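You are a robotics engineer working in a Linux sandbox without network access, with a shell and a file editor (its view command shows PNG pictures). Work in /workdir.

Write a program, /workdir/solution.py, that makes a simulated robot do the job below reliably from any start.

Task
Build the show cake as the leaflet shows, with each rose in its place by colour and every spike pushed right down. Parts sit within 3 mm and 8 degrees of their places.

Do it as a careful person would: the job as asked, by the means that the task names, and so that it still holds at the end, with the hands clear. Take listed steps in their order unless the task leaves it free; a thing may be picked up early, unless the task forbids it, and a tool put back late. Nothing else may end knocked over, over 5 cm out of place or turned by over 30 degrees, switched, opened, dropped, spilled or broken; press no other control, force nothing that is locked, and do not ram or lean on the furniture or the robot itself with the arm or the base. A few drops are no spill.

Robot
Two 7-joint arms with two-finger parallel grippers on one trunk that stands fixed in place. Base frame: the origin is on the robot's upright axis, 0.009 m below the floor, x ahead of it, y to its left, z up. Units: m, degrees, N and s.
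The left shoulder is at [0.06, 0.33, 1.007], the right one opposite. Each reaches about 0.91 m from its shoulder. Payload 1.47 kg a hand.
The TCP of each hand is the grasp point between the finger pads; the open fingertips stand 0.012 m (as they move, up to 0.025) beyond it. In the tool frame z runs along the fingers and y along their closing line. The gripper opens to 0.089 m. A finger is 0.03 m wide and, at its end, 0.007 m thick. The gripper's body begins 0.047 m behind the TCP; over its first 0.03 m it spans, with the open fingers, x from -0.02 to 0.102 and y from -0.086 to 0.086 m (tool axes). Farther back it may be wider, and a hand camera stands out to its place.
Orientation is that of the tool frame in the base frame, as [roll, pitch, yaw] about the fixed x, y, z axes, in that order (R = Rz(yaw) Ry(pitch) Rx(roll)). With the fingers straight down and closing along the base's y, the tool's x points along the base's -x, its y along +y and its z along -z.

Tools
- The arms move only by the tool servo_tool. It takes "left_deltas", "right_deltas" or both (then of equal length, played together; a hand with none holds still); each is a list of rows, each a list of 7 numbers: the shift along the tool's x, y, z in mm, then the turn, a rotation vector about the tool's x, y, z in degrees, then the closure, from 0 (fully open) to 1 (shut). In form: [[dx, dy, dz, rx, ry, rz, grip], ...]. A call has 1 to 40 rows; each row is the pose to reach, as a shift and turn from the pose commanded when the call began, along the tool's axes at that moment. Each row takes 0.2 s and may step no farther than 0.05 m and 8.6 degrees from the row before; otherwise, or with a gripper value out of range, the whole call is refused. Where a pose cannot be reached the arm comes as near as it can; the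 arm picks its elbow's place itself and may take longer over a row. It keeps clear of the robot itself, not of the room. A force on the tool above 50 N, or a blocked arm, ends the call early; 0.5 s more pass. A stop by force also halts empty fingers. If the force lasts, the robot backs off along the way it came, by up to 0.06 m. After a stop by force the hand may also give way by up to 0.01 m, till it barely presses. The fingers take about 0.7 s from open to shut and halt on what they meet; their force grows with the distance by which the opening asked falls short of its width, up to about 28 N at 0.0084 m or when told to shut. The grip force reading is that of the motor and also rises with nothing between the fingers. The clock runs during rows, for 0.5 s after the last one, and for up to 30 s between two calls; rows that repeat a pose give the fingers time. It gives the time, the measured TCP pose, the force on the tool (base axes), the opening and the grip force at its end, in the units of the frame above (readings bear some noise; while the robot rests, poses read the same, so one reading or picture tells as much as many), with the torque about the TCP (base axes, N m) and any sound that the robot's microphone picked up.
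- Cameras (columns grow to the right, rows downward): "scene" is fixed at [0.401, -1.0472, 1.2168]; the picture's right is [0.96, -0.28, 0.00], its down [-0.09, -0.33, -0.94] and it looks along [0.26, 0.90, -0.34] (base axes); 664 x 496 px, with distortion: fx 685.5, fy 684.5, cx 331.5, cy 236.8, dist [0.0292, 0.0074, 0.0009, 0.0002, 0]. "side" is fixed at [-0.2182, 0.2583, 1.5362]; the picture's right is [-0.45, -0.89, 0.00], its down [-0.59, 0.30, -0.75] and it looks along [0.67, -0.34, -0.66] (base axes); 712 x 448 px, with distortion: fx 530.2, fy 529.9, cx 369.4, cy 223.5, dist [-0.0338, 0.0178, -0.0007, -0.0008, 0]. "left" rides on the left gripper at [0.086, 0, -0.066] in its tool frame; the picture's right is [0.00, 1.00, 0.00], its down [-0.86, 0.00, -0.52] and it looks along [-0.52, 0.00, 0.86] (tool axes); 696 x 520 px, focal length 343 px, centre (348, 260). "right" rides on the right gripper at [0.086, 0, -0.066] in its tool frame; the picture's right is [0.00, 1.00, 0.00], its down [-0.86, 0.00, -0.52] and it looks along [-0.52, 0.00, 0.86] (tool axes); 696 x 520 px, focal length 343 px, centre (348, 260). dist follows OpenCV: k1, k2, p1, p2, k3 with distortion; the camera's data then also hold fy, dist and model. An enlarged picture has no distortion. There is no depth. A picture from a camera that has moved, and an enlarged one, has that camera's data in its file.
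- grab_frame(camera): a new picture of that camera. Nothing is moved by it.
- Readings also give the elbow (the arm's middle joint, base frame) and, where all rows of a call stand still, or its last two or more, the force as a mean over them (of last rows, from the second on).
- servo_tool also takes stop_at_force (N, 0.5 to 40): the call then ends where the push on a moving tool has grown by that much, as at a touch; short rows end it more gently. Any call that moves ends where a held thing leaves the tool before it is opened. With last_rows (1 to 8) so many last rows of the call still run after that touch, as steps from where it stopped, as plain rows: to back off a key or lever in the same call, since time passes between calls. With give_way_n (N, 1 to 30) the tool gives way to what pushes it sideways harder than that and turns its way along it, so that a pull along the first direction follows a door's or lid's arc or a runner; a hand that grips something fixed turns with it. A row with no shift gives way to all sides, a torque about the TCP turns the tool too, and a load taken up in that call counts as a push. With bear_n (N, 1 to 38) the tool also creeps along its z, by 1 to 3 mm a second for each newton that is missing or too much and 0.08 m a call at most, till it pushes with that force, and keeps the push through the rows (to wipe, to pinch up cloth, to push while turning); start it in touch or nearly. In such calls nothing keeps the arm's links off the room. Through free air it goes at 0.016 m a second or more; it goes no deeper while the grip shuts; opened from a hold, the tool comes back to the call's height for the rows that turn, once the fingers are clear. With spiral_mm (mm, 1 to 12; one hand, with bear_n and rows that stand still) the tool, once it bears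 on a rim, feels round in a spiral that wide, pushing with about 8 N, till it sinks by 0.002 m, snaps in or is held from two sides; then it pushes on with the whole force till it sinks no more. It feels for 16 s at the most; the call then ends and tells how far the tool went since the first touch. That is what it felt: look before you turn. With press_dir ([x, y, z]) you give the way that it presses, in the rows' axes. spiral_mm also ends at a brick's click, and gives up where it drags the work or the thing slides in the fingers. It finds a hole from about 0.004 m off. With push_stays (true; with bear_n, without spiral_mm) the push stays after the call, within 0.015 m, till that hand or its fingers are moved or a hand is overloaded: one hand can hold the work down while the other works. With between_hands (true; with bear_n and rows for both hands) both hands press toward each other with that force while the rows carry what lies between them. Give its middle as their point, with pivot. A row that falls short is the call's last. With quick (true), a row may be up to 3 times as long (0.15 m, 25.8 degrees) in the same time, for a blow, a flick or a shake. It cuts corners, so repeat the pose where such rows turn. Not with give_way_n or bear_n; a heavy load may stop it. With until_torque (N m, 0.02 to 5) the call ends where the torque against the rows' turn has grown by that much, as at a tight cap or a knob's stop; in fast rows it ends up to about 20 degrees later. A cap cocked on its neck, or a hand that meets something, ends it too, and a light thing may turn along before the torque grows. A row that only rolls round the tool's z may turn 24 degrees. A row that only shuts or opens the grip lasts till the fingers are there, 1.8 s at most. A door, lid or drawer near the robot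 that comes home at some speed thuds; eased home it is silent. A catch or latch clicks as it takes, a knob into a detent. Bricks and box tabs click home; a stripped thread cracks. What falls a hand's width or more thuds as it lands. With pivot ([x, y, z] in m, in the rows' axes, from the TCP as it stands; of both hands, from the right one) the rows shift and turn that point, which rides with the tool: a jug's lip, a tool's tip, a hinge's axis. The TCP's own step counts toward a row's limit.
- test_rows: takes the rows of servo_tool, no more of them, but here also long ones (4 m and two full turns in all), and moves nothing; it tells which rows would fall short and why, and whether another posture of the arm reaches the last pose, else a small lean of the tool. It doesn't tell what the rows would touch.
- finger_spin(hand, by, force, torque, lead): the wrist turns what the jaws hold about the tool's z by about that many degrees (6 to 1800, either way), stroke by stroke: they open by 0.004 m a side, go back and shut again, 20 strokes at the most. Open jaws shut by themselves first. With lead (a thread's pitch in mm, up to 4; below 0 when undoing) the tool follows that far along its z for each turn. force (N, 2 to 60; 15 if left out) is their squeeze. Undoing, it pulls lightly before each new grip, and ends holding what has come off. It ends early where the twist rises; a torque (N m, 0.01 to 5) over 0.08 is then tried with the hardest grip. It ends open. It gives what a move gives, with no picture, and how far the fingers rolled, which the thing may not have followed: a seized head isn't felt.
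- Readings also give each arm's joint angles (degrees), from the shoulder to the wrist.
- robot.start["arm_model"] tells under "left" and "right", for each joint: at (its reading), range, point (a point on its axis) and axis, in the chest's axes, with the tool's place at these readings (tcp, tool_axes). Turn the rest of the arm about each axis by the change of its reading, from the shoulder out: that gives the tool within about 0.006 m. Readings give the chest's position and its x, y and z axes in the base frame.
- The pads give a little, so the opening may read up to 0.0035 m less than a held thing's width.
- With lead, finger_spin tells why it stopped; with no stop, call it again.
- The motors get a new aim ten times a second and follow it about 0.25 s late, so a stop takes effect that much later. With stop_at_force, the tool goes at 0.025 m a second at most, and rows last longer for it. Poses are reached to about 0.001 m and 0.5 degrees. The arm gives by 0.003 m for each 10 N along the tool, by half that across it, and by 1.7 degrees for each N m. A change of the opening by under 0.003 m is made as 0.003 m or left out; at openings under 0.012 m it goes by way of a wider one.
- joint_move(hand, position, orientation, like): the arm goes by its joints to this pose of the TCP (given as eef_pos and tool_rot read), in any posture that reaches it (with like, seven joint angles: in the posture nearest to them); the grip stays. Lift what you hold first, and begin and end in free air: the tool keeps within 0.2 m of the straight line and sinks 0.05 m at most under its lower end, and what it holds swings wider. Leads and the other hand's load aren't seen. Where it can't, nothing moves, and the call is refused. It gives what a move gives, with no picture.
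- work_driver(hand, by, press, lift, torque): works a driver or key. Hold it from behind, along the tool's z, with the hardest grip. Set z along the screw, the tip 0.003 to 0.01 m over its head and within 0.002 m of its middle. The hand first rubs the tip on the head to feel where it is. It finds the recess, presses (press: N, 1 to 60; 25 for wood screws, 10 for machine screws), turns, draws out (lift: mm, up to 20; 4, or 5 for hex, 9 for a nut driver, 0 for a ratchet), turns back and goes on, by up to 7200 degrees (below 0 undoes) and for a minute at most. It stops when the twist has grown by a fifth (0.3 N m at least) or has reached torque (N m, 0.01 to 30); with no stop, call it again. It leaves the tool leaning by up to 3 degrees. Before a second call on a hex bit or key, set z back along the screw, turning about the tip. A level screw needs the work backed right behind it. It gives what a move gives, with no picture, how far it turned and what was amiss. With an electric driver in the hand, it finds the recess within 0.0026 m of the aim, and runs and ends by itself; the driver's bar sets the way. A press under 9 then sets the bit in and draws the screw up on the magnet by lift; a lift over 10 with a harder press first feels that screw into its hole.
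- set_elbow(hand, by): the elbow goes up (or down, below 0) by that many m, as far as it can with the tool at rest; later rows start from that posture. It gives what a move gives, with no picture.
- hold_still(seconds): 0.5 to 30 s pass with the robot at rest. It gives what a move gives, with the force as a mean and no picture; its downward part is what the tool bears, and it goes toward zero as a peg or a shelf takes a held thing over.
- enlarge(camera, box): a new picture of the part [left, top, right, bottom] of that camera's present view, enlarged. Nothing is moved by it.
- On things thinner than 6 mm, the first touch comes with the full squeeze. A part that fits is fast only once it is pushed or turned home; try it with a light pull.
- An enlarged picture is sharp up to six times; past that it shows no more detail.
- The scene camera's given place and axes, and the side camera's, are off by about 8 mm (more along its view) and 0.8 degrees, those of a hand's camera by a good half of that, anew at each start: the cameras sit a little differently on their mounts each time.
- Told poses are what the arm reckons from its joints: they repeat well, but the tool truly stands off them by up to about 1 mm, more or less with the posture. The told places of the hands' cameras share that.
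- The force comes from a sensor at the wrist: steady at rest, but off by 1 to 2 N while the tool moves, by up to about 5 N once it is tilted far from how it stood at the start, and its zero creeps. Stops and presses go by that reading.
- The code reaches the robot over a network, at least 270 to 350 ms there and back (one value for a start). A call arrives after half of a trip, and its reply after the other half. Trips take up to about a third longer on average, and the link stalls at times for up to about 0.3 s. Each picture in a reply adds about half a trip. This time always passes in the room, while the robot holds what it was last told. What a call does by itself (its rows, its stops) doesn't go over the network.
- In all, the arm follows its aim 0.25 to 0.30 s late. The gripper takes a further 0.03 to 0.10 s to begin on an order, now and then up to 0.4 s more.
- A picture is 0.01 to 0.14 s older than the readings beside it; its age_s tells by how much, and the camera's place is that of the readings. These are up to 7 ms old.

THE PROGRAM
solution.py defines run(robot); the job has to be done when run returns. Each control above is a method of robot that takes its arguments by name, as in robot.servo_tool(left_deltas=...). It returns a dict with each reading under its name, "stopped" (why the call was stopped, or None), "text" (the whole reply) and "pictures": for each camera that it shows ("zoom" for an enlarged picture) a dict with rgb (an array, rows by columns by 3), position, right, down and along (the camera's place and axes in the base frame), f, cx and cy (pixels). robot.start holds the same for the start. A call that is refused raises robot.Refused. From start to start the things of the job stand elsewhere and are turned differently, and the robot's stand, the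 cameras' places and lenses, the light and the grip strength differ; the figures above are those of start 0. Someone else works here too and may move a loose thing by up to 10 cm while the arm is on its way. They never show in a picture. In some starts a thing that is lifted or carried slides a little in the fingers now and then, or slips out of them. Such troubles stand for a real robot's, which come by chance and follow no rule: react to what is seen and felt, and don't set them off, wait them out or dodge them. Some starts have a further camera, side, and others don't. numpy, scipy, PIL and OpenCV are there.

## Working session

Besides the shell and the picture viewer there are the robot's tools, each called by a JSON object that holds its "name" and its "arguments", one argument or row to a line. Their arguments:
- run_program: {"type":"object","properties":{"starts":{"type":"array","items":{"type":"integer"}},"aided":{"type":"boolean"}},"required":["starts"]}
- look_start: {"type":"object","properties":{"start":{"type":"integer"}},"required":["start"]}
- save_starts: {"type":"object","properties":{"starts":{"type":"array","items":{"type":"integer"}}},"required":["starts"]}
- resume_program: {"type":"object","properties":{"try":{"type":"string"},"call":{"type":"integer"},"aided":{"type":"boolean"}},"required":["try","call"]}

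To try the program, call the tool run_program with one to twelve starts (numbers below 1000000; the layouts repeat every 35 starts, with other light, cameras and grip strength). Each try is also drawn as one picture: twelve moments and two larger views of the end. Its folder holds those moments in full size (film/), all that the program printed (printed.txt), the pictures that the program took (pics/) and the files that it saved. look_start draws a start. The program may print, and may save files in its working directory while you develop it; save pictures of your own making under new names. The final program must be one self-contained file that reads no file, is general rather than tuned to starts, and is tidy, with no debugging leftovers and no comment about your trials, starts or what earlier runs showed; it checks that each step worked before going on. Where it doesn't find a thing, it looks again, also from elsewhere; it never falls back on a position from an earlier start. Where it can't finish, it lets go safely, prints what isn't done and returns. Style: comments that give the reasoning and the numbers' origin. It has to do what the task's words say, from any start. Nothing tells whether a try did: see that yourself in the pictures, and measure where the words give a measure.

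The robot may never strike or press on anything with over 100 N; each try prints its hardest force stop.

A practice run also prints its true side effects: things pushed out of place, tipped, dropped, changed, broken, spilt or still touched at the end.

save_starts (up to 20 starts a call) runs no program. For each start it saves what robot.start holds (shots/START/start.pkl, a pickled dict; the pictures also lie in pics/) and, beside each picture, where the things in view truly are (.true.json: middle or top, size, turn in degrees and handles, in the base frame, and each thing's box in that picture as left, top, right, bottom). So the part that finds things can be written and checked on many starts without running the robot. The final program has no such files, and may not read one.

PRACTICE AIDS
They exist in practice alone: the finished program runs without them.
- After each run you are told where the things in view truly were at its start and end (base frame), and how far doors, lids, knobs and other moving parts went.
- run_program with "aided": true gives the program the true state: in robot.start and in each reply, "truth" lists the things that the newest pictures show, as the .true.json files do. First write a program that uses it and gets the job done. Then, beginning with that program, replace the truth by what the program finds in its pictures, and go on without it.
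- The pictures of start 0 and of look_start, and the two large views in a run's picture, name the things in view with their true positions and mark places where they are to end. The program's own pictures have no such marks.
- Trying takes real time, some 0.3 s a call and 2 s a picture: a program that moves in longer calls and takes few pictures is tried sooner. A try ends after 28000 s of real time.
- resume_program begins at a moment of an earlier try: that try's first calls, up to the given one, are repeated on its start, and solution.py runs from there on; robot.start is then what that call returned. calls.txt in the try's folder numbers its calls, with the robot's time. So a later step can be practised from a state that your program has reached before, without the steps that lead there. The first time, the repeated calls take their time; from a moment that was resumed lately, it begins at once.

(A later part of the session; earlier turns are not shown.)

```bash
cd /workdir && ls && wc -l src/*.py && cat src/e_arm.py
```

```text
build.sh
crop.py
dev.py
e1.py
exp
lg.sh
mont.py
o1.txt
o2.txt
old
pics
rep.py
resume.sh
runs
shots
solution.py
src
start0
t.py
t1.py
t2.py
t3.py
t4.py
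t5.py
tf.py
truth.py
v
  110 src/a_head.py
   84 src/b_kin.py
  249 src/c_solid.py
  283 src/d_view.py
  251 src/e_arm.py
  138 src/f_holes.py
  260 src/g_table.py
  149 src/h_plan.py
  494 src/i_job.py
 2018 total
# --------------------------------------------------------------------- arm

class Arm:
    """One arm with its gripper and camera."""

    def __init__(self, robot, side, readings, table):
        self.robot, self.side = robot, side
        self.readings = readings  # the newest of each reading, shared by both arms
        self.table = table
        self.chain = Chain(robot.start, side)
        self.other = None
        self.held = None  # the thing in the fingers, posed in the tool frame
        self.held_width = 0.0
        self.closure = 0.0
        self.failed_poses = []  # of the tool: other ways are tried before these again
        self.mount = inverse(self.chain.tool) @ camera_pose(robot.start['pictures'][side])
        self.mount_error = np.eye(4)
        self.icing = {}  # its colour in wide and in enlarged pictures

    def read(self, name):
        return np.array(self.readings[f'{self.side}_{name}'])

    @property
    def pose(self):
        axes = Rotation.from_euler('xyz', self.read('tool_rot'), degrees=True).as_matrix()
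        return frame(self.read('eef_pos'), axes)

    @property
    def joints(self):
        return np.radians(self.read('joint angles'))

    @property
    def opening(self):
        return float(self.read('grip_width'))

    @property
    def camera(self):
        """The camera's pose in the tool frame."""
        return self.mount @ self.mount_error

    @property
    def carried(self):
        return self.held.posed(self.pose @ self.held.pose)

    def hand(self):
        return Thing(hand_shape(round(self.opening / MM)), self.pose)

    def call(self, name, **arguments):
        try:
            reply = getattr(self.robot, name)(**arguments)
        except self.robot.Refused as refusal:
            raise Refusal(f'{name} was refused: {refusal}')
        self.readings.update(reply)
        trace_call(self, name, arguments, reply)
        for arm in (self, self.other):
            if arm.held and arm.opening < arm.held_width / 2:
                name, arm.held = arm.held.shape.name, None
                raise Surprise(f'the {name} has left the {arm.side} hand')
        return reply

    # Short, straight moves.

    def rows(self, rows, **options):
        deltas = [[float(x) for x in row] + [float(self.closure)] for row in rows]
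        return self.call('servo_tool', **{f'{self.side}_deltas': deltas}, **options)

    def slide_to(self, goal, step=15 * MM, **options):
        """Straight to a pose, with that much way in each row."""
        change = inverse(self.pose) @ goal
        row = np.r_[change[:3, 3] / MM, Rotation.from_matrix(change[:3, :3]).as_rotvec(degrees=True)]
        count = int(np.clip(np.ceil(max(norm(change[:3, 3]) / step, norm(row[3:]) / 5)), 1, 40))
        return self.rows([row * (i + 1) / count for i in range(count)], **options)

    def slide(self, by, step=15 * MM, **options):
        return self.slide_to(shifted(self.pose, by), step, **options)

    def set_opening(self, opening, rows=1):
        """Open or shut the fingers; more rows make that slower."""
        closures = np.linspace(self.closure, np.clip(1 - opening / FULL_OPENING, 0, 1), rows + 1)[1:]
        self.closure = closures[-1]
        deltas = [[0] * 6 + [float(c)] for c in (*closures, self.closure)]
        return self.call('servo_tool', **{f'{self.side}_deltas': deltas})

    # Long moves, by the joints.

    def balls(self):
        """The hand and its load, in the tool frame."""
        return np.concatenate([hand_balls(self.opening)] + ([self.held.balls()] if self.held else []))

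    def limb_balls(self, q):
        """Forearm and wrist at n postures."""
        points = self.chain.forward(q)[1]
        t = np.linspace(0, 1, 7)[:, None]
        return points[:, 3:4] * (1 - t) + points[:, 5:6] * t, np.full(7, 0.065)

    def column(self):
        return rod(self.chain.shoulder - 0.4 * UP, self.chain.shoulder, 0.075)

    def links(self, q):
        """This arm at a posture, for the other one to keep clear of."""
        (pose,), (points,), _ = self.chain.forward(q)
        rods = [((0, 0, -0.25), (0, 0, -0.1), 0.07), ((0, 0, -0.1), (0.09, 0, -0.073), 0.022)]
        return ([self.column(), rod(points[0], points[3], 0.08), rod(points[3], points[5], 0.08)]
                + [rod(apply(pose, a), apply(pose, b), radius) for a, b, radius in rods])

    def obstacles(self):
        other = self.other
        return [*self.table.obstacles(), self.column(), *other.links(other.joints), other.hand(),
                *([other.carried] if other.held else [])]

    def gaps(self, q):
        """How near hand, load and forearm come to anything at n postures."""
        obstacles = self.obstacles()
        return np.minimum(clearance(obstacles, *placed(self.chain.forward(q)[0], self.balls())),
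                          clearance(obstacles, *self.limb_balls(q)))

    def raised(self, q, height):
        """A posture like q with the TCP at that height, drawn in as far as the reach needs."""
        pose = self.chain.forward(q)[0][0]
        if pose[2, 3] > height - 5 * MM:
            return [q]
        inward = unit((self.chain.shoulder - pose[:3, 3]) * [1, 1, 0])
        poses = [shifted(pose, (height - pose[2, 3]) * UP + k * inward)
                 for k in (0, 0.02, 0.05, 0.09, -0.05, 0.15, 0.22)]
        found, arrived = self.chain.solve(poses, q)
        return list(found[arrived][:1])

    def parked(self, q):
        """High up and swung out to its own side, with the wrist's roll as in q."""
        outward = np.sign(self.chain.shoulder[1]) * self.chain.mirror
        return np.r_[np.radians([30 * outward, -15, 0, 105, 0, 80]), np.clip(q[6], -2.5, 2.5)]

    def route(self, goal, air):
        """Postures that lead to goal, as low as is safe: what slips then falls least."""
        start = self.joints
        poses, end_gaps = self.chain.forward([start, goal])[0], self.gaps([start, goal])
        ends = poses[:, :3, 3]

        def safe(a, b):
            q = np.linspace(a, b, int(np.abs(b - a) @ [50, 50, 30, 40, 25, 25, 10]) + 3)
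            away = norm(self.chain.forward(q)[0][:, None, :3, 3] - ends)
            # Less air will do only near an end that is itself closer to something.
            wanted = np.minimum(air, (end_gaps - 2 * MM + 0.1 * away).min(1))
            return np.all(self.gaps(q) >= wanted)

        # Pass over the height of all loose things, since any of them may have been moved.
        centres, radii = placed(poses, self.balls())
        hanging = np.max(ends[:, 2:] - centres[..., 2] + radii)
        lowest = max(ends[:, 2].min(), self.table.skyline + hanging)
        aside = [self.parked(start), self.parked(goal)]
        tucked = [np.r_[q[0], high[1:]] for q, high in zip((start, goal), aside)]
        for middle, extra in itertools.product(([], tucked, aside), (0, 0.03, 0.06, 0.1, 0.15, 0.22, 0.3)):
            path = [start, *self.raised(start, lowest + extra), *middle, *self.raised(goal, lowest + extra), goal]
            legs = [(a, b) for a, b in zip(path, path[1:]) if np.abs(a - b).max() > 1e-6]
            if all(safe(a, b) for a, b in legs):
                return [b for _, b in legs]
        return None

    def swing_to(self, q, splits=2):
        pose = self.chain.forward(q)[0][0]
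        angles = Rotation.from_matrix(pose[:3, :3]).as_euler('xyz', degrees=True)
        try:
            reply = self.call('joint_move', hand=self.side, position=pose[:3, 3].tolist(),
                              orientation=angles.tolist(), like=np.degrees(q).tolist())
        except Refusal:
            if not splits:
                raise
            # The robot refuses a wide arc, but takes the same way in halves.
            self.swing_to((self.joints + q) / 2, splits - 1)
            return self.swing_to(q, splits - 1)
        if reply['stopped']:
            raise Surprise(f'the {self.side} arm was stopped: {reply["stopped"]}')

    def travel_to(self, q, air=0.02):
        """Go to a posture if there is a clear way, and tell whether there was."""
        route = self.route(q, air)
        try:
            for stop in route or []:
                self.swing_to(stop)
        except Refusal as refusal:
            trace('refused', refusal)
            return False
        return route is not None

    def choose(self, poses, costs, gap=0.025):
        """The postures for those of the poses that are in reach and clear, best first."""
        order = np.argsort(costs)
        for batch in np.array_split(order, len(order) // 600 + 1):
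            q, arrived = self.chain.solve(np.asarray(poses)[batch])
            totals = costs[batch] + self.chain.strain(q) + 0.1 * np.abs(q - self.joints).max(1)
            yield from (q[i] for i in np.argsort(totals) if arrived[i] and self.gaps(q[i])[0] > gap)

    def travel_to_any(self, postures):
        """Go to the first of the postures that has a clear way to it, or else a narrow one; tell which."""
        blocked = {}
        for i, q in enumerate(postures):
            if all(np.abs(q - other).max() > 0.06 * len(blocked) for other in blocked.values()):
                if self.travel_to(q):
                    return i
                blocked[i] = q
        for i, q in blocked.items():
            if self.travel_to(q, 6 * MM):
                return i
        raise Setback(f'the {self.side} arm finds no clear way')

    def park(self):
        """Get out of the way. Where the other arm bars that, it goes first; at worst, less air will do."""
        for air, arm in itertools.product((0.02, 0.02, 0.01, 0.002), (self, self.other)):
            goal = arm.parked(arm.joints)
            if (np.abs(goal - arm.joints).max() < 0.1 or arm.travel_to(goal, air)) and arm is self:
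                return
        raise Setback(f'the {self.side} arm finds no way out')

    def get_ready(self, opening):
        """Have the table to itself, and set the empty fingers where they have room to move."""
        self.other.park()
        sweep = hand_balls(*np.linspace(self.opening, opening, 6))
        if clearance(self.obstacles(), *placed(self.pose, sweep))[0] < 8 * MM:
            self.park()
        self.set_opening(opening)

    # Looking.

    def aim(self, target, rays, costs, distances):
        """Put the camera on the cheapest of the rays from target that it can get to."""
        # The target goes 13 degrees above the picture's middle, clear of the fingers.
        rolls = turn('z', np.arange(0, 360, 45)) @ turn('x', -13) @ inverse(self.camera)
        poses = np.concatenate([along(target + ray * distance, -ray) @ rolls
                                for ray in rays for distance in distances])
        costs = np.repeat(np.add.outer(costs, 2 * np.array(distances)), len(rolls))
        self.travel_to_any(self.choose(poses, costs + (angle(poses[:, :3, 2], -UP) / 110) ** 2))

    def picture(self):
        return View(self.call('grab_frame', camera=self.side)['pictures'][self.side], self, 'wide')

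    def outlook(self):
        """The camera as it stands now, to tell what a picture would show."""
        view = View(self.robot.start['pictures'][self.side], self, 'wide')
        view.told = self.pose @ self.mount
        return view

    def close_up(self, target, radius):
        """An enlarged picture of the ball round target."""
        wide = self.outlook()
        # Past six times an enlargement shows no more detail.
        half = wide.extent * np.clip(radius * wide.pixels_per_metre(target) / wide.extent[1], 1 / 12, 0.49)
        middle = np.clip(wide.project(target), half, wide.extent - half)
        area = [int(round(x)) for x in (*(middle - half), *(middle + half))]
        return View(self.call('enlarge', camera=self.side, box=area)['pictures']['zoom'], self, 'zoom')
```

```bash
cd /workdir && cat src/i_job.py
```

```text
# --------------------------------------------------------------------- job

TOUCH = 4  # N: over the force sensor's noise, under the 7 N that dent the cake
ENGAGED = 6 * MM  # this deep in its hole, a part stands by itself
STUCK = 2.5 * MM  # a push that ends this much short has not got home; the arm gives by less


def straightened(part):
    """The part upright if it is nearly so, or else with its x axis level if it is round."""
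    kind, axis = part.shape, part.pose[:3, 2]
    if np.radians(part.tilt) * kind.radius < 5 * MM + 2 * kind.core.rough:
        core = kind.core.middle * UP
        return part.posed(level(np.r_[part.at(core) - part.size * core, heading(part.pose[:3, 0])]))
    if kind.period:
        return part
    return part.posed(level(np.r_[part.pose[:3, 3], heading(axis) + 90]) @ turn('x', part.tilt))


def fault(part, home):
    """What is wrong with a part that should be at home.

    A part near its place can only be that low with its spike in the hole, and then the hole
    holds it within the task's 3 mm and 8 degrees. So the height is judged most strictly.
    """
    core, period = part.shape.core.middle * UP, part.shape.period
    off = part.at(core) - home.at(core)
    if norm(off[:2]) > 4 * MM + 0.2 * max(off[2], 0) or part.tilt > 8:
        return 'stands askew'
    if period and abs(wrap(heading(part.pose[:3, 0]) - heading(home.pose[:3, 0]), period)) > 6:
        return 'is turned'
    if off[2] > 1.5 * MM + part.shape.core.rough / 3:
        return 'stands proud'
    return None


def in_fingers(part, jaws, views, others):
    """A held part as the pictures show it.

    Flat pads let it shift between them and turn about their closing line, jaws, but little else.
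    """
    kind, axis = part.shape, part.pose[:3, 2]
    across, grip = unit(np.cross(jaws, axis)), part.at(kind.grips[0][0] * MM * UP)
    about = frame(grip, np.c_[across, jaws, np.cross(across, jaws)])
    in_pads = inverse(frame(grip, np.c_[across, np.cross(axis, across), axis])) @ part.pose

    def fitted(start, shift, lean, blur):
        skew = 0.4 if kind.radius > 0.03 else 5  # a rose's short rim can sit askew between them
        doubt = [shift, min(shift, 2 * MM), shift, min(lean, skew), lean, min(lean, 4) * bool(kind.period)]
        fit = start.posed(best_move([start], views, others, about, doubt, blur) @ start.pose)
        return worth(fit, views, others), fit

    part = part.posed(about @ in_pads)
    shifts = frame(grid(range(-20, 21, 4), [0], range(-20, 21, 4)) @ about[:3, :3].T * MM)
    starts = best_first(scanned(part.posed(about @ pivot @ in_pads), shifts, views, others, 3 * MM)
                        for pivot in turn('y', np.arange(-96, 97, 8)))
    merit, seen = fitted(part, MM, 0.4, 1.5 * MM)
    slid = [fitted(start, 8 * MM, 10, 3 * MM) for start in (part, *starts[:2])]
    trace('   slid?', merit, *[(m, fit.tilt) for m, fit in slid])
    # Noise can pass for a small tilt, so a slide counts only if it fits clearly better.
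    return best_first([(merit + 0.04 * agreement([seen], views, others)[1], seen), *slid])[0]


def near_home(home, views, others):
    """A part that was let go at its place, as the pictures show it: at any depth, or fallen over."""
    kind = home.shape
    fits = [refined(home.posed(shifted(home.pose, up * UP)), views, others, 3 * MM,
                    lean=3 if kind.radius > 0.03 else 0.5) for up in np.arange(0, kind.spike, 7 * MM)]
    fits = [max(fits, key=lambda fit: agreement([fit], views, others)[0])]
    if kind.rests[1:]:
        core, mouth = home.at(np.outer([kind.core.middle[2], kind.spike], UP))
        fits.append(searched(kind, home.size, core, views, others, mouth[2], kind.rests[1:]))
    return max(fits, key=lambda fit: worth(fit, views, others))


def face(arm, sights, blockers, tilt, covered, useless=()):
    """Bring the camera to where it sees those points: square to the covered views, off the useless ones."""
    target = sights.mean(0)
    ways = grid(np.arange(0, 360, 15), (20, 35, 50, 62, 72))
    rays = np.array([direction(*way) for way in ways])
    costs = ((ways[:, 1] - tilt) / 25) ** 2
    costs += [6 * hidden(sights, target + 0.3 * ray, blockers, 2 * MM).mean() for ray in rays]
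    for view in covered:
        costs += 2.5 * np.cos(np.radians(ways[:, 0] - heading(view.eye - target))) ** 4
    for view in (*covered, *useless):
        costs += 3 * np.maximum(rays @ unit(view.eye - target), 0) ** 12
    near_enough = norm(target + 0.3 * rays - arm.chain.shoulder) < 0.85
    arm.aim(target, rays[near_enough], costs[near_enough], (0.22, 0.29, 0.38))


class Job:
    def __init__(self, robot):
        self.table, readings = Table(), dict(robot.start)
        self.arms = [Arm(robot, side, readings, self.table) for side in ('left', 'right')]
        self.left, self.right = self.arms
        self.left.other, self.right.other = self.right, self.left
        self.surveys = 0

    def nearest_arm(self, thing):
        return min(self.arms, key=lambda arm: norm(arm.chain.shoulder - thing.middle))

    # Finding things.

    def find_large_tier(self):
        top = 0.82  # a cake on a table of the usual height; calibration finds the true one
        for x, y in itertools.product((0.52, 0.63, 0.4), (-0.08, 0.1, -0.28, 0.3)):
            arm = self.left if y > 0.15 else self.right
            arm.other.park()
            arm.aim(np.array([x, y, top]), [direction(180, tilt) for tilt in (10, 30)], [0, 1], (0.36, 0.45))
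            tier = spot_large_tier(arm.picture(), top)
            if tier:
                return tier
        raise Setback('the large tier is nowhere to be seen')

    def get_bearings(self):
        """Step 1: the large tier stands ready. Its holes calibrate both hand cameras."""
        tier = self.find_large_tier()
        # The parts are at most 0.12 m high; behind the tier stands the leaflet.
        behind = Piece(None, grid((110, 600), (-900, 900), (0, 310)))
        self.table.unseen = [floor_at(tier.pose[2, 3] + 0.125), Thing(Shape([behind]), frame(tier.pose[:3, 3]))]
        sightings = []
        for arm in (self.right, self.left):
            arm.other.park()
            sightings += sight_holes(arm, tier)
        self.table.cake = calibrate(self.arms, sightings, tier)

    def survey(self):
        """Look over the whole table, each time from other sides."""
        # Where to look, from the large tier (m), and from which azimuth and tilt.
        stations = {
            self.left: [(0.03, 0.03, 100, 20), (0.15, 0.22, 150, 20), (0.13, 0.42, 190, 30), (0.03, 0.35, 110, 25),
                        (-0.1, 0.4, 180, 10), (0.03, 0.33, 200, 30), (-0.12, 0.2, 180, 5)],
            self.right: [(0.05, 0, 250, 15), (0.2, -0.22, 190, 30), (-0.15, -0.22, 180, 5), (-0.03, -0.35, 130, 25),
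                         (-0.15, -0.46, 200, 10), (0.2, -0.4, 170, 30), (-0.03, -0.35, 270, 25), (0.06, -0.48, 100, 10)]}
        views = []
        for arm in [arm for arm in self.arms if not arm.held]:
            arm.get_ready(FULL_OPENING)
            for x, y, azimuth, tilt in stations[arm]:
                target = self.table.cake.pose[:3, 3] + (x, y, 0.03)
                ray = direction(azimuth + 70 * self.surveys, tilt)
                rays = [unit(ray + k * unit(arm.chain.shoulder - target)) for k in (0, 0.3, 0.8, 2)]
                try:
                    arm.aim(target, rays, range(len(rays)), (0.42, 0.5))
                except Setback:
                    continue
                views.append(arm.picture())
        self.surveys += 1
        trace_dump('survey', views=views, cake=self.table.cake, seated=list(self.table.seated.values()), places=[p.name for p in self.table.seated])
        self.table.update(views, [arm.held.shape for arm in self.arms if arm.held])
        trace_fit('survey', views, self.table.things(), self.table.things())

    def inspect(self, part):
        """Measure a loose part from near, just before it is taken."""
        table, kind = self.table, part.shape
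        arm = self.nearest_arm(part)
        arm.other.park()
        others, views = table.things(part), []
        for enough in (None, 0.55, 0.45, 0.38):
            face(arm, part.at(kind.corners[::9]), others, 45, views)
            views.append(arm.close_up(part.middle, kind.radius + 0.025))
            if not enough:
                continue
            fits = [refined(part, views, others, kind.blur),
                    searched(kind, part.size, part.at(kind.core.middle * UP), views, others, table.height, kind.rests)]
            seen = max(fits, key=lambda fit: worth(fit, views, others))
            share = agreement([seen], views, others)[0]
            trace_fit('inspect', views, [seen], others, (seen.middle - part.middle) / MM, part.tilt, seen.tilt)
            if share > enough:
                part.pose = straightened(seen).pose
                if kind in (PINK_ROSE, RED_ROSE):
                    part.shape = rose_kind(seen, views)
                return
            if share < 0.3:
                break
        table.loose.remove(part)
        table.phantoms.append(part)
        raise Surprise(f'the {kind.name} is not where it was seen')

    def anchored(self, view, place, part):
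        """Shift the view's camera so that the cake is just where it is thought to be.

        The arms' readings are off by a millimetre or so, more than a hole allows. After this
        shift a part is measured against the cake itself, whichever hand's camera looks.
        """
        whole = [self.table.cake, *self.table.seated.values()]
        anchors = [thing for thing in whole if thing.shape is (PILLAR if place is TIER_PLACE else place.tier)]
        if part.foot < self.table.mouth(place)[2]:  # its own hole is filled
            anchors += [thing for thing in whole if thing.shape is place.kind]
        others = [part, *self.table.things(*anchors)]
        about = frame(self.table.mouth(place), view.pose[:3, :3])
        view.shift = -best_move(anchors, [view], others, about, [4 * MM, 4 * MM, 0, 0, 0, 0], 3 * MM, 0)[:3, 3]
        share, length = agreement(anchors, [view], others, 0.7 * MM, 0)
        trace('   anchor', view.arm.side, view.shift / MM, share, round(length))
        return share > 0.5 and length > 14

    def watch(self, arm, place, part, sights, radius, fit, sides=2):
        """Measure a part at its place with either hand's camera, by fit(pictures).

        It looks on till pictures from that many sides show both the sights and the part plainly.
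        """
        views, plain, tried, lost = [], [], [], 0
        seen, others = part, self.table.things()
        blockers, middle = [part, arm.hand(), *others], (part.middle + sights.mean(0)) / 2

        def helps(view):
            apart = [abs(wrap(heading(view.eye - middle) - heading(other.eye - middle), 180)) for other in plain]
            return min(apart, default=90) > 70 / sides and hidden(sights, view.eye, blockers + view.hands).mean() < 0.4

        for eyes, move in [(arm, False), (arm.other, False)] + [(arm.other, True)] * (sides + 2):
            if move:
                try:
                    face(eyes, sights, blockers, 50, plain, tried)
                except Surprise:
                    raise
                except Setback:
                    break
            else:
                outlook = eyes.outlook()
                if not (outlook.shows(middle, 40) and norm(outlook.eye - middle) < 0.42 and (eyes.held or helps(outlook))):
                    continue
            tried.append(eyes.close_up(middle, radius))
            if not self.anchored(tried[-1], place, part):
                trace_fit('lost', tried[-1:], [self.table.tier(place), part], others)
                lost += move
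                if lost == 2 and not views:
                    break
                continue
            views.append(tried[-1])
            seen, plain = fit(views) if len(views) > 1 else part, []
            for view in views:
                if helps(view) and (seen is part or agreement([seen], [view], others)[0] > 0.5):
                    plain.append(view)
            if len(plain) >= sides:
                break
        if not views:
            raise Surprise('the cake is not where it was seen')
        seen = fit(views) if seen is part else seen
        trace_fit('held' if arm.held else 'check', views, [seen], others, (seen.pose - part.pose)[:3, 3] / MM if arm.held else (seen.middle - part.middle) / MM, seen.tilt, unlevel(inverse(part.pose) @ seen.pose)[3])
        return seen if agreement([seen], plain or views, others)[0] > 0.35 else None

    # Moving things.

    def approach(self, plan):
        plan.arm.failed_poses.append(plan.tool)  # until it has worked
        plan.arm.get_ready(plan.opening)
        plan.arm.travel_to_any([plan.posture])

    def pick(self, plan, part):
        arm, rise = plan.arm, headroom(part)
        if not part.shape.period:
            part.pose = plan.tool @ inverse(plan.grasp.pose)
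        self.approach(plan)
        # A last look: it may have been moved while the hand was on its way.
        views, others = [arm.close_up(part.middle, part.shape.radius + 0.015)], self.table.things(part)
        move = best_move([part], views, others, frame(part.middle), [3 * MM, 3 * MM, 0, 0, 0, 0], 3 * MM)
        part.pose = move @ part.pose
        share, length = agreement([part], views, others)
        trace_fit('last', views, [part], others, move[:3, 3] / MM)
        if share < 0.3 and length > 20 or norm(move[:3, 3]) > 6 * MM:
            raise Surprise(f'the {part.shape.name} has been moved')
        tool = move @ plan.tool
        try:
            stopped = (arm.slide_to(shifted(tool, 0.8 * rise * UP), 5 * MM, stop_at_force=TOUCH)['stopped']
                       or arm.slide_to(tool, 3 * MM, stop_at_force=TOUCH)['stopped'])
            if stopped:
                if arm.pose[2, 3] > tool[2, 3] + 3 * MM:
                    raise Surprise(f'the fingers met something over the {part.shape.name}')
                arm.slide(MM * UP)
            arm.set_opening(0, rows=4)
            if not 0.6 * plan.grasp.width < arm.opening < plan.grasp.width + 5 * MM:
                arm.set_opening(plan.opening)
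                raise Surprise(f'the fingers missed the {part.shape.name}')
            self.table.loose.remove(part)
            arm.failed_poses.pop()
            arm.held, arm.held_width = part.posed(inverse(arm.pose) @ part.pose), arm.opening
        finally:
            arm.slide((tool[2, 3] + rise - arm.pose[2, 3]) * UP, 6 * MM)

    def carry(self, arm, goals):
        """Bring what the arm holds over the best of the goals, and tell which."""
        tools, rise = goals.poses @ inverse(arm.held.pose), headroom(arm.held)
        if not len(tools):
            raise Setback('there is no room on the table')
        obstacles = near(self.table.obstacles(), tools[:, :3, 3])
        # The part never sits just as planned, so the fingers may have to do with less room.
        costs, postures = reach(arm, tools, (arm.opening, arm.opening + RELEASE), obstacles, rise, -MM)
        costs += goals.costs + 0.1 * np.abs(postures - arm.joints).max(1)
        order = [i for i in np.argsort(costs) if costs[i] < np.inf and not goals.spins[i] % (arm.held.shape.period or 1)]

        def roomy(i):
            """The posture over a goal, a little aside if the load would pass close by something."""
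            poses = shifted(tools[i], np.r_[[rise * UP], ring(0.018, range(0, 360, 30), rise)])
            gaps = np.min([clearance(obstacles, *placed(shifted(poses, height * UP), arm.balls()))
                           for height in (0, 0.02, 0.04, 0.06)], 0)
            q, arrived = arm.chain.solve(poses, postures[i])
            return q[0 if gaps[0] > 8 * MM else np.argmax(gaps + arrived)]

        arm.other.park()
        return goals.poses[order[arm.travel_to_any(map(roomy, order))]]

    def let_go(self, arm):
        part, arm.held = arm.carried, None
        arm.set_opening(max(arm.opening + RELEASE, 14 * MM), rows=3)
        arm.slide(headroom(part) * UP, 6 * MM)
        return part

    def lay_down(self, arm, goals):
        tool = self.carry(arm, goals) @ inverse(arm.held.pose)
        for height, step in ((0.02, 4 * MM), (0, 2 * MM)):
            arm.slide_to(shifted(tool, height * UP), step, stop_at_force=TOUCH)
        self.table.loose.append(self.let_go(arm))

    def line_up(self, arm, place, sides):
        """See how the part sits in the fingers. Gives the tool pose that puts its tip on its hole."""
        part, kind, mouth = arm.carried, place.kind, self.table.mouth(place)
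        if place is TIER_PLACE:
            sights = np.r_[part.at(CANDLE_HOLES), self.table.cake.at(ring(0.04, range(0, 360, 90), LARGE_TOP + 0.02))]
        else:
            sights = np.r_[mouth + ring(5 * MM, range(0, 360, 60)), part.at(ring(4 * MM, range(0, 360, 60), -MM))]
        seen = self.watch(arm, place, part, sights, 1.1 * kind.radius + 0.015,
                          lambda views: in_fingers(part, arm.pose[:3, 1], views, self.table.things()), sides)
        if not seen:
            raise Setback(f'the {kind.name} cannot be made out in the fingers')
        arm.held.pose = inverse(arm.pose) @ seen.pose
        yaw = heading((inverse(along(mouth, seen.pose[:3, 2])) @ seen.pose)[:3, 0])
        if kind.period:
            yaw -= wrap(yaw - heading(self.table.cake.pose[:3, 0]), kind.period)
        return level(np.r_[mouth, yaw]) @ inverse(arm.held.pose)

    def push_in(self, arm, tool, full):
        """Go down from the tool pose by full, or till something resists. Gives the depth."""
        # The joints have some slack: two short steps take it up in the way of the push.
        for height in (5 * MM, 2.5 * MM):
            arm.slide_to(shifted(tool, height * UP), 2 * MM, stop_at_force=TOUCH)
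        for push in (TOUCH, 2 * TOUCH):  # firmer only once the spike is surely in its hole
            arm.slide_to(shifted(tool, -full * UP), MM, stop_at_force=push)
            depth = tool[2, 3] - arm.pose[2, 3]
            if not ENGAGED < depth < full - STUCK:
                break
        trace('   depth', depth / MM, 'of', full / MM, (arm.pose - tool)[:2, 3] / MM, arm.read('ft_force'))
        return depth

    def insert(self, arm, place):
        """Push the held part's spike down its hole and let go. Gives the arm that is then over it."""
        home, tool, misses = self.table.home(place), None, 0
        spike = home.size * place.kind.spike
        for _ in range(6):
            if tool is None:
                goal = self.carry(arm, seat_goals(home))
                waiting, short = arm.pose, goal[2, 3] - home.pose[2, 3]
                tool = shifted(goal, (spike - short) * UP) @ inverse(arm.held.pose)
                full = spike - short if short > MM else spike + MM
            try:
                arm.slide_to(shifted(tool, HOVER * UP), 4 * MM, stop_at_force=TOUCH)
                before, tool = tool, self.line_up(arm, place, 3 if misses else 2)
                if norm((tool - before)[:3, 3]) > 5 * MM or angle(tool[:3, 2], before[:3, 2]) > 8:
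                    tool = None  # it sits much otherwise than planned: the fingers' room needs a new check
                    continue
                # A hole takes the tip from 1.5 mm off, so a ring of tries covers over twice that.
                for offset in [np.zeros(3), *ring(2.2 * MM, range(0, 360, 60))][:7 if misses else 1]:
                    depth = self.push_in(arm, shifted(tool, offset), full)
                    if depth > ENGAGED:
                        part = self.let_go(arm)
                        return self.press(part, 6) if depth < full - STUCK and place is not TIER_PLACE else arm
                    arm.slide(4 * MM * UP)
                misses += 1
            finally:
                if arm.held:
                    arm.slide_to(waiting, 4 * MM, stop_at_force=TOUCH)
        raise Setback(f'{place.name} does not go in')

    def press(self, part, force):
        """Push a part down that sticks in its hole. Pulled out again, it could lift its tier along."""
        plan = plan_press(self.arms, part, self.table.obstacles())
        if not plan:
            raise Surprise(f'no hand can press on the {part.shape.name}')
        self.table.loose.append(part)
        self.approach(plan)
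        self.table.loose.remove(part)
        above = plan.arm.pose
        plan.arm.slide_to(shifted(plan.tool, 3 * MM * UP), 4 * MM, stop_at_force=TOUCH)
        plan.arm.slide(-(part.size * part.shape.spike + 5 * MM) * UP, MM, stop_at_force=force)
        trace('pressed', (plan.arm.pose - plan.tool)[:3, 3] / MM)
        plan.arm.slide_to(above, 6 * MM)
        return plan.arm

    def check(self, arm, place):
        """Look whether the part ended at its place, and press it home if it stands proud."""
        home, others, kind = self.table.home(place), self.table.things(), place.kind
        sights = home.at(kind.corners[:, 2].max() * UP + ring(0.012, range(0, 360, 60), 2 * MM))
        for force in (6, 12, 20, None):
            seen = self.watch(arm, place, home, sights, max(0.075, 2 * kind.radius) * 1.1,
                              lambda views: near_home(home, views, others))
            if not seen:
                raise Surprise(f'{place.name} is not in its place')
            wrong = fault(seen, home)
            if not wrong and force == 6 and place is not TIER_PLACE and norm((seen.middle - home.middle)[:2]) > 2.3 * MM:
                wrong = 'stands proud'  # right down, its collar would hold it upright
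            if not wrong:
                self.table.seated[place] = straightened(seen) if place is TIER_PLACE else home
                return
            if wrong != 'stands proud' or place is TIER_PLACE or not force:
                break
            arm = self.press(seen, force)
        self.table.loose.append(seen)
        raise Setback(f'{place.name} {wrong}')

    def add_a_part(self, places):
        """Fill one of the open places of a step, or at least bring a part nearer to that."""
        table = self.table
        parts = [part for part in table.loose if part.shape in {place.kind for place in places}]
        if not parts:
            table.phantoms.clear()
            raise Surprise(f'the part for {places[0].name} is nowhere to be seen')

        def awkwardness(part):
            on_cake = norm((part.middle - table.cake.middle)[:2]) < 0.13
            room = clearance(table.things(part), part.at(part.shape.core.middle * UP)[None], 0)
            return part.tilt / 1000 - min(room, 0.035) - on_cake + 0.01 * norm(part.middle - table.cake.middle)

        for part in sorted(parts, key=awkwardness):
            self.inspect(part)
            # The hole that it stands in, if any; else the farthest, which near parts would hide.
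            suited = [place for place in places if place.kind is part.shape]
            suited.sort(key=lambda place: (not part.overlaps(table.home(place)), -norm(table.mouth(place))))
            for place in suited:
                if not fault(part, table.home(place)):  # it slipped out of the fingers over its hole
                    table.loose.remove(part)
                    return self.check(self.nearest_arm(part), place)
                plan = plan_transfer(self.arms, part, seat_goals(table.home(place)), table.obstacles(part))
                trace_plan(place.name, plan, part)
                if plan:
                    self.pick(plan, part)
                    try:
                        arm = self.insert(plan.arm, place)
                    except Surprise:
                        if not plan.arm.held:
                            raise
                        self.survey()
                        arm = self.insert(plan.arm, place)
                    return self.check(arm, place)
            # No one grasp will do, as for a rose on its head: lay it down better first.
            goals = rest_goals(table, part, self.nearest_arm(table.cake).chain.shoulder)
            plan = suited and plan_transfer(self.arms, part, goals, table.obstacles(part))
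            trace_plan('relay', plan, part)
            if plan:
                self.pick(plan, part)
                return self.lay_down(plan.arm, goals)
        raise Surprise(f'no hand can take the part for {places[0].name}')

    def empty_hands(self):
        for arm in self.arms:
            if arm.held:
                self.lay_down(arm, rest_goals(self.table, arm.carried, arm.chain.shoulder, anyhow=True))

    def open_places(self):
        """Those of the first step that is not complete."""
        steps = [[place for place in step if place not in self.table.seated] for step in STEPS]
        return next(filter(None, steps), [])

    def build(self):
        """Work through the steps. After a setback, go on from whatever the cameras then show."""
        stale, failures, most = not self.table.loose, 0, 0
        while self.open_places() and failures <= 10:
            trace_state(self)
            try:
                self.empty_hands()
                if not self.table.cake:
                    self.get_bearings()
                if stale:
                    self.survey()
                    stale = False
                self.add_a_part(self.open_places())
                if not self.open_places():
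                    # The fingers pass close by the heart with two of the candles, and it turns easily.
                    self.check(self.nearest_arm(self.table.seated.pop(HEART_PLACE)), HEART_PLACE)
            except Setback as setback:
                print(f'Setback: {setback}.')
                trace('SETBACK', setback)
                stale |= isinstance(setback, Surprise)
            failures = 0 if len(self.table.seated) > most else failures + 1
            most = max(most, len(self.table.seated))


def run(robot):
    job = Job(robot)
    trace_resume(job)
    job.build()
    for tidy in (job.empty_hands, job.left.park, job.right.park):
        try:
            tidy()
        except Setback as setback:
            print(f'Setback: {setback}.')
    undone = [place.name for place in PLACES if place not in job.table.seated]
    print('Not done: ' + ', '.join(undone) if undone else 'The cake is built.')
```

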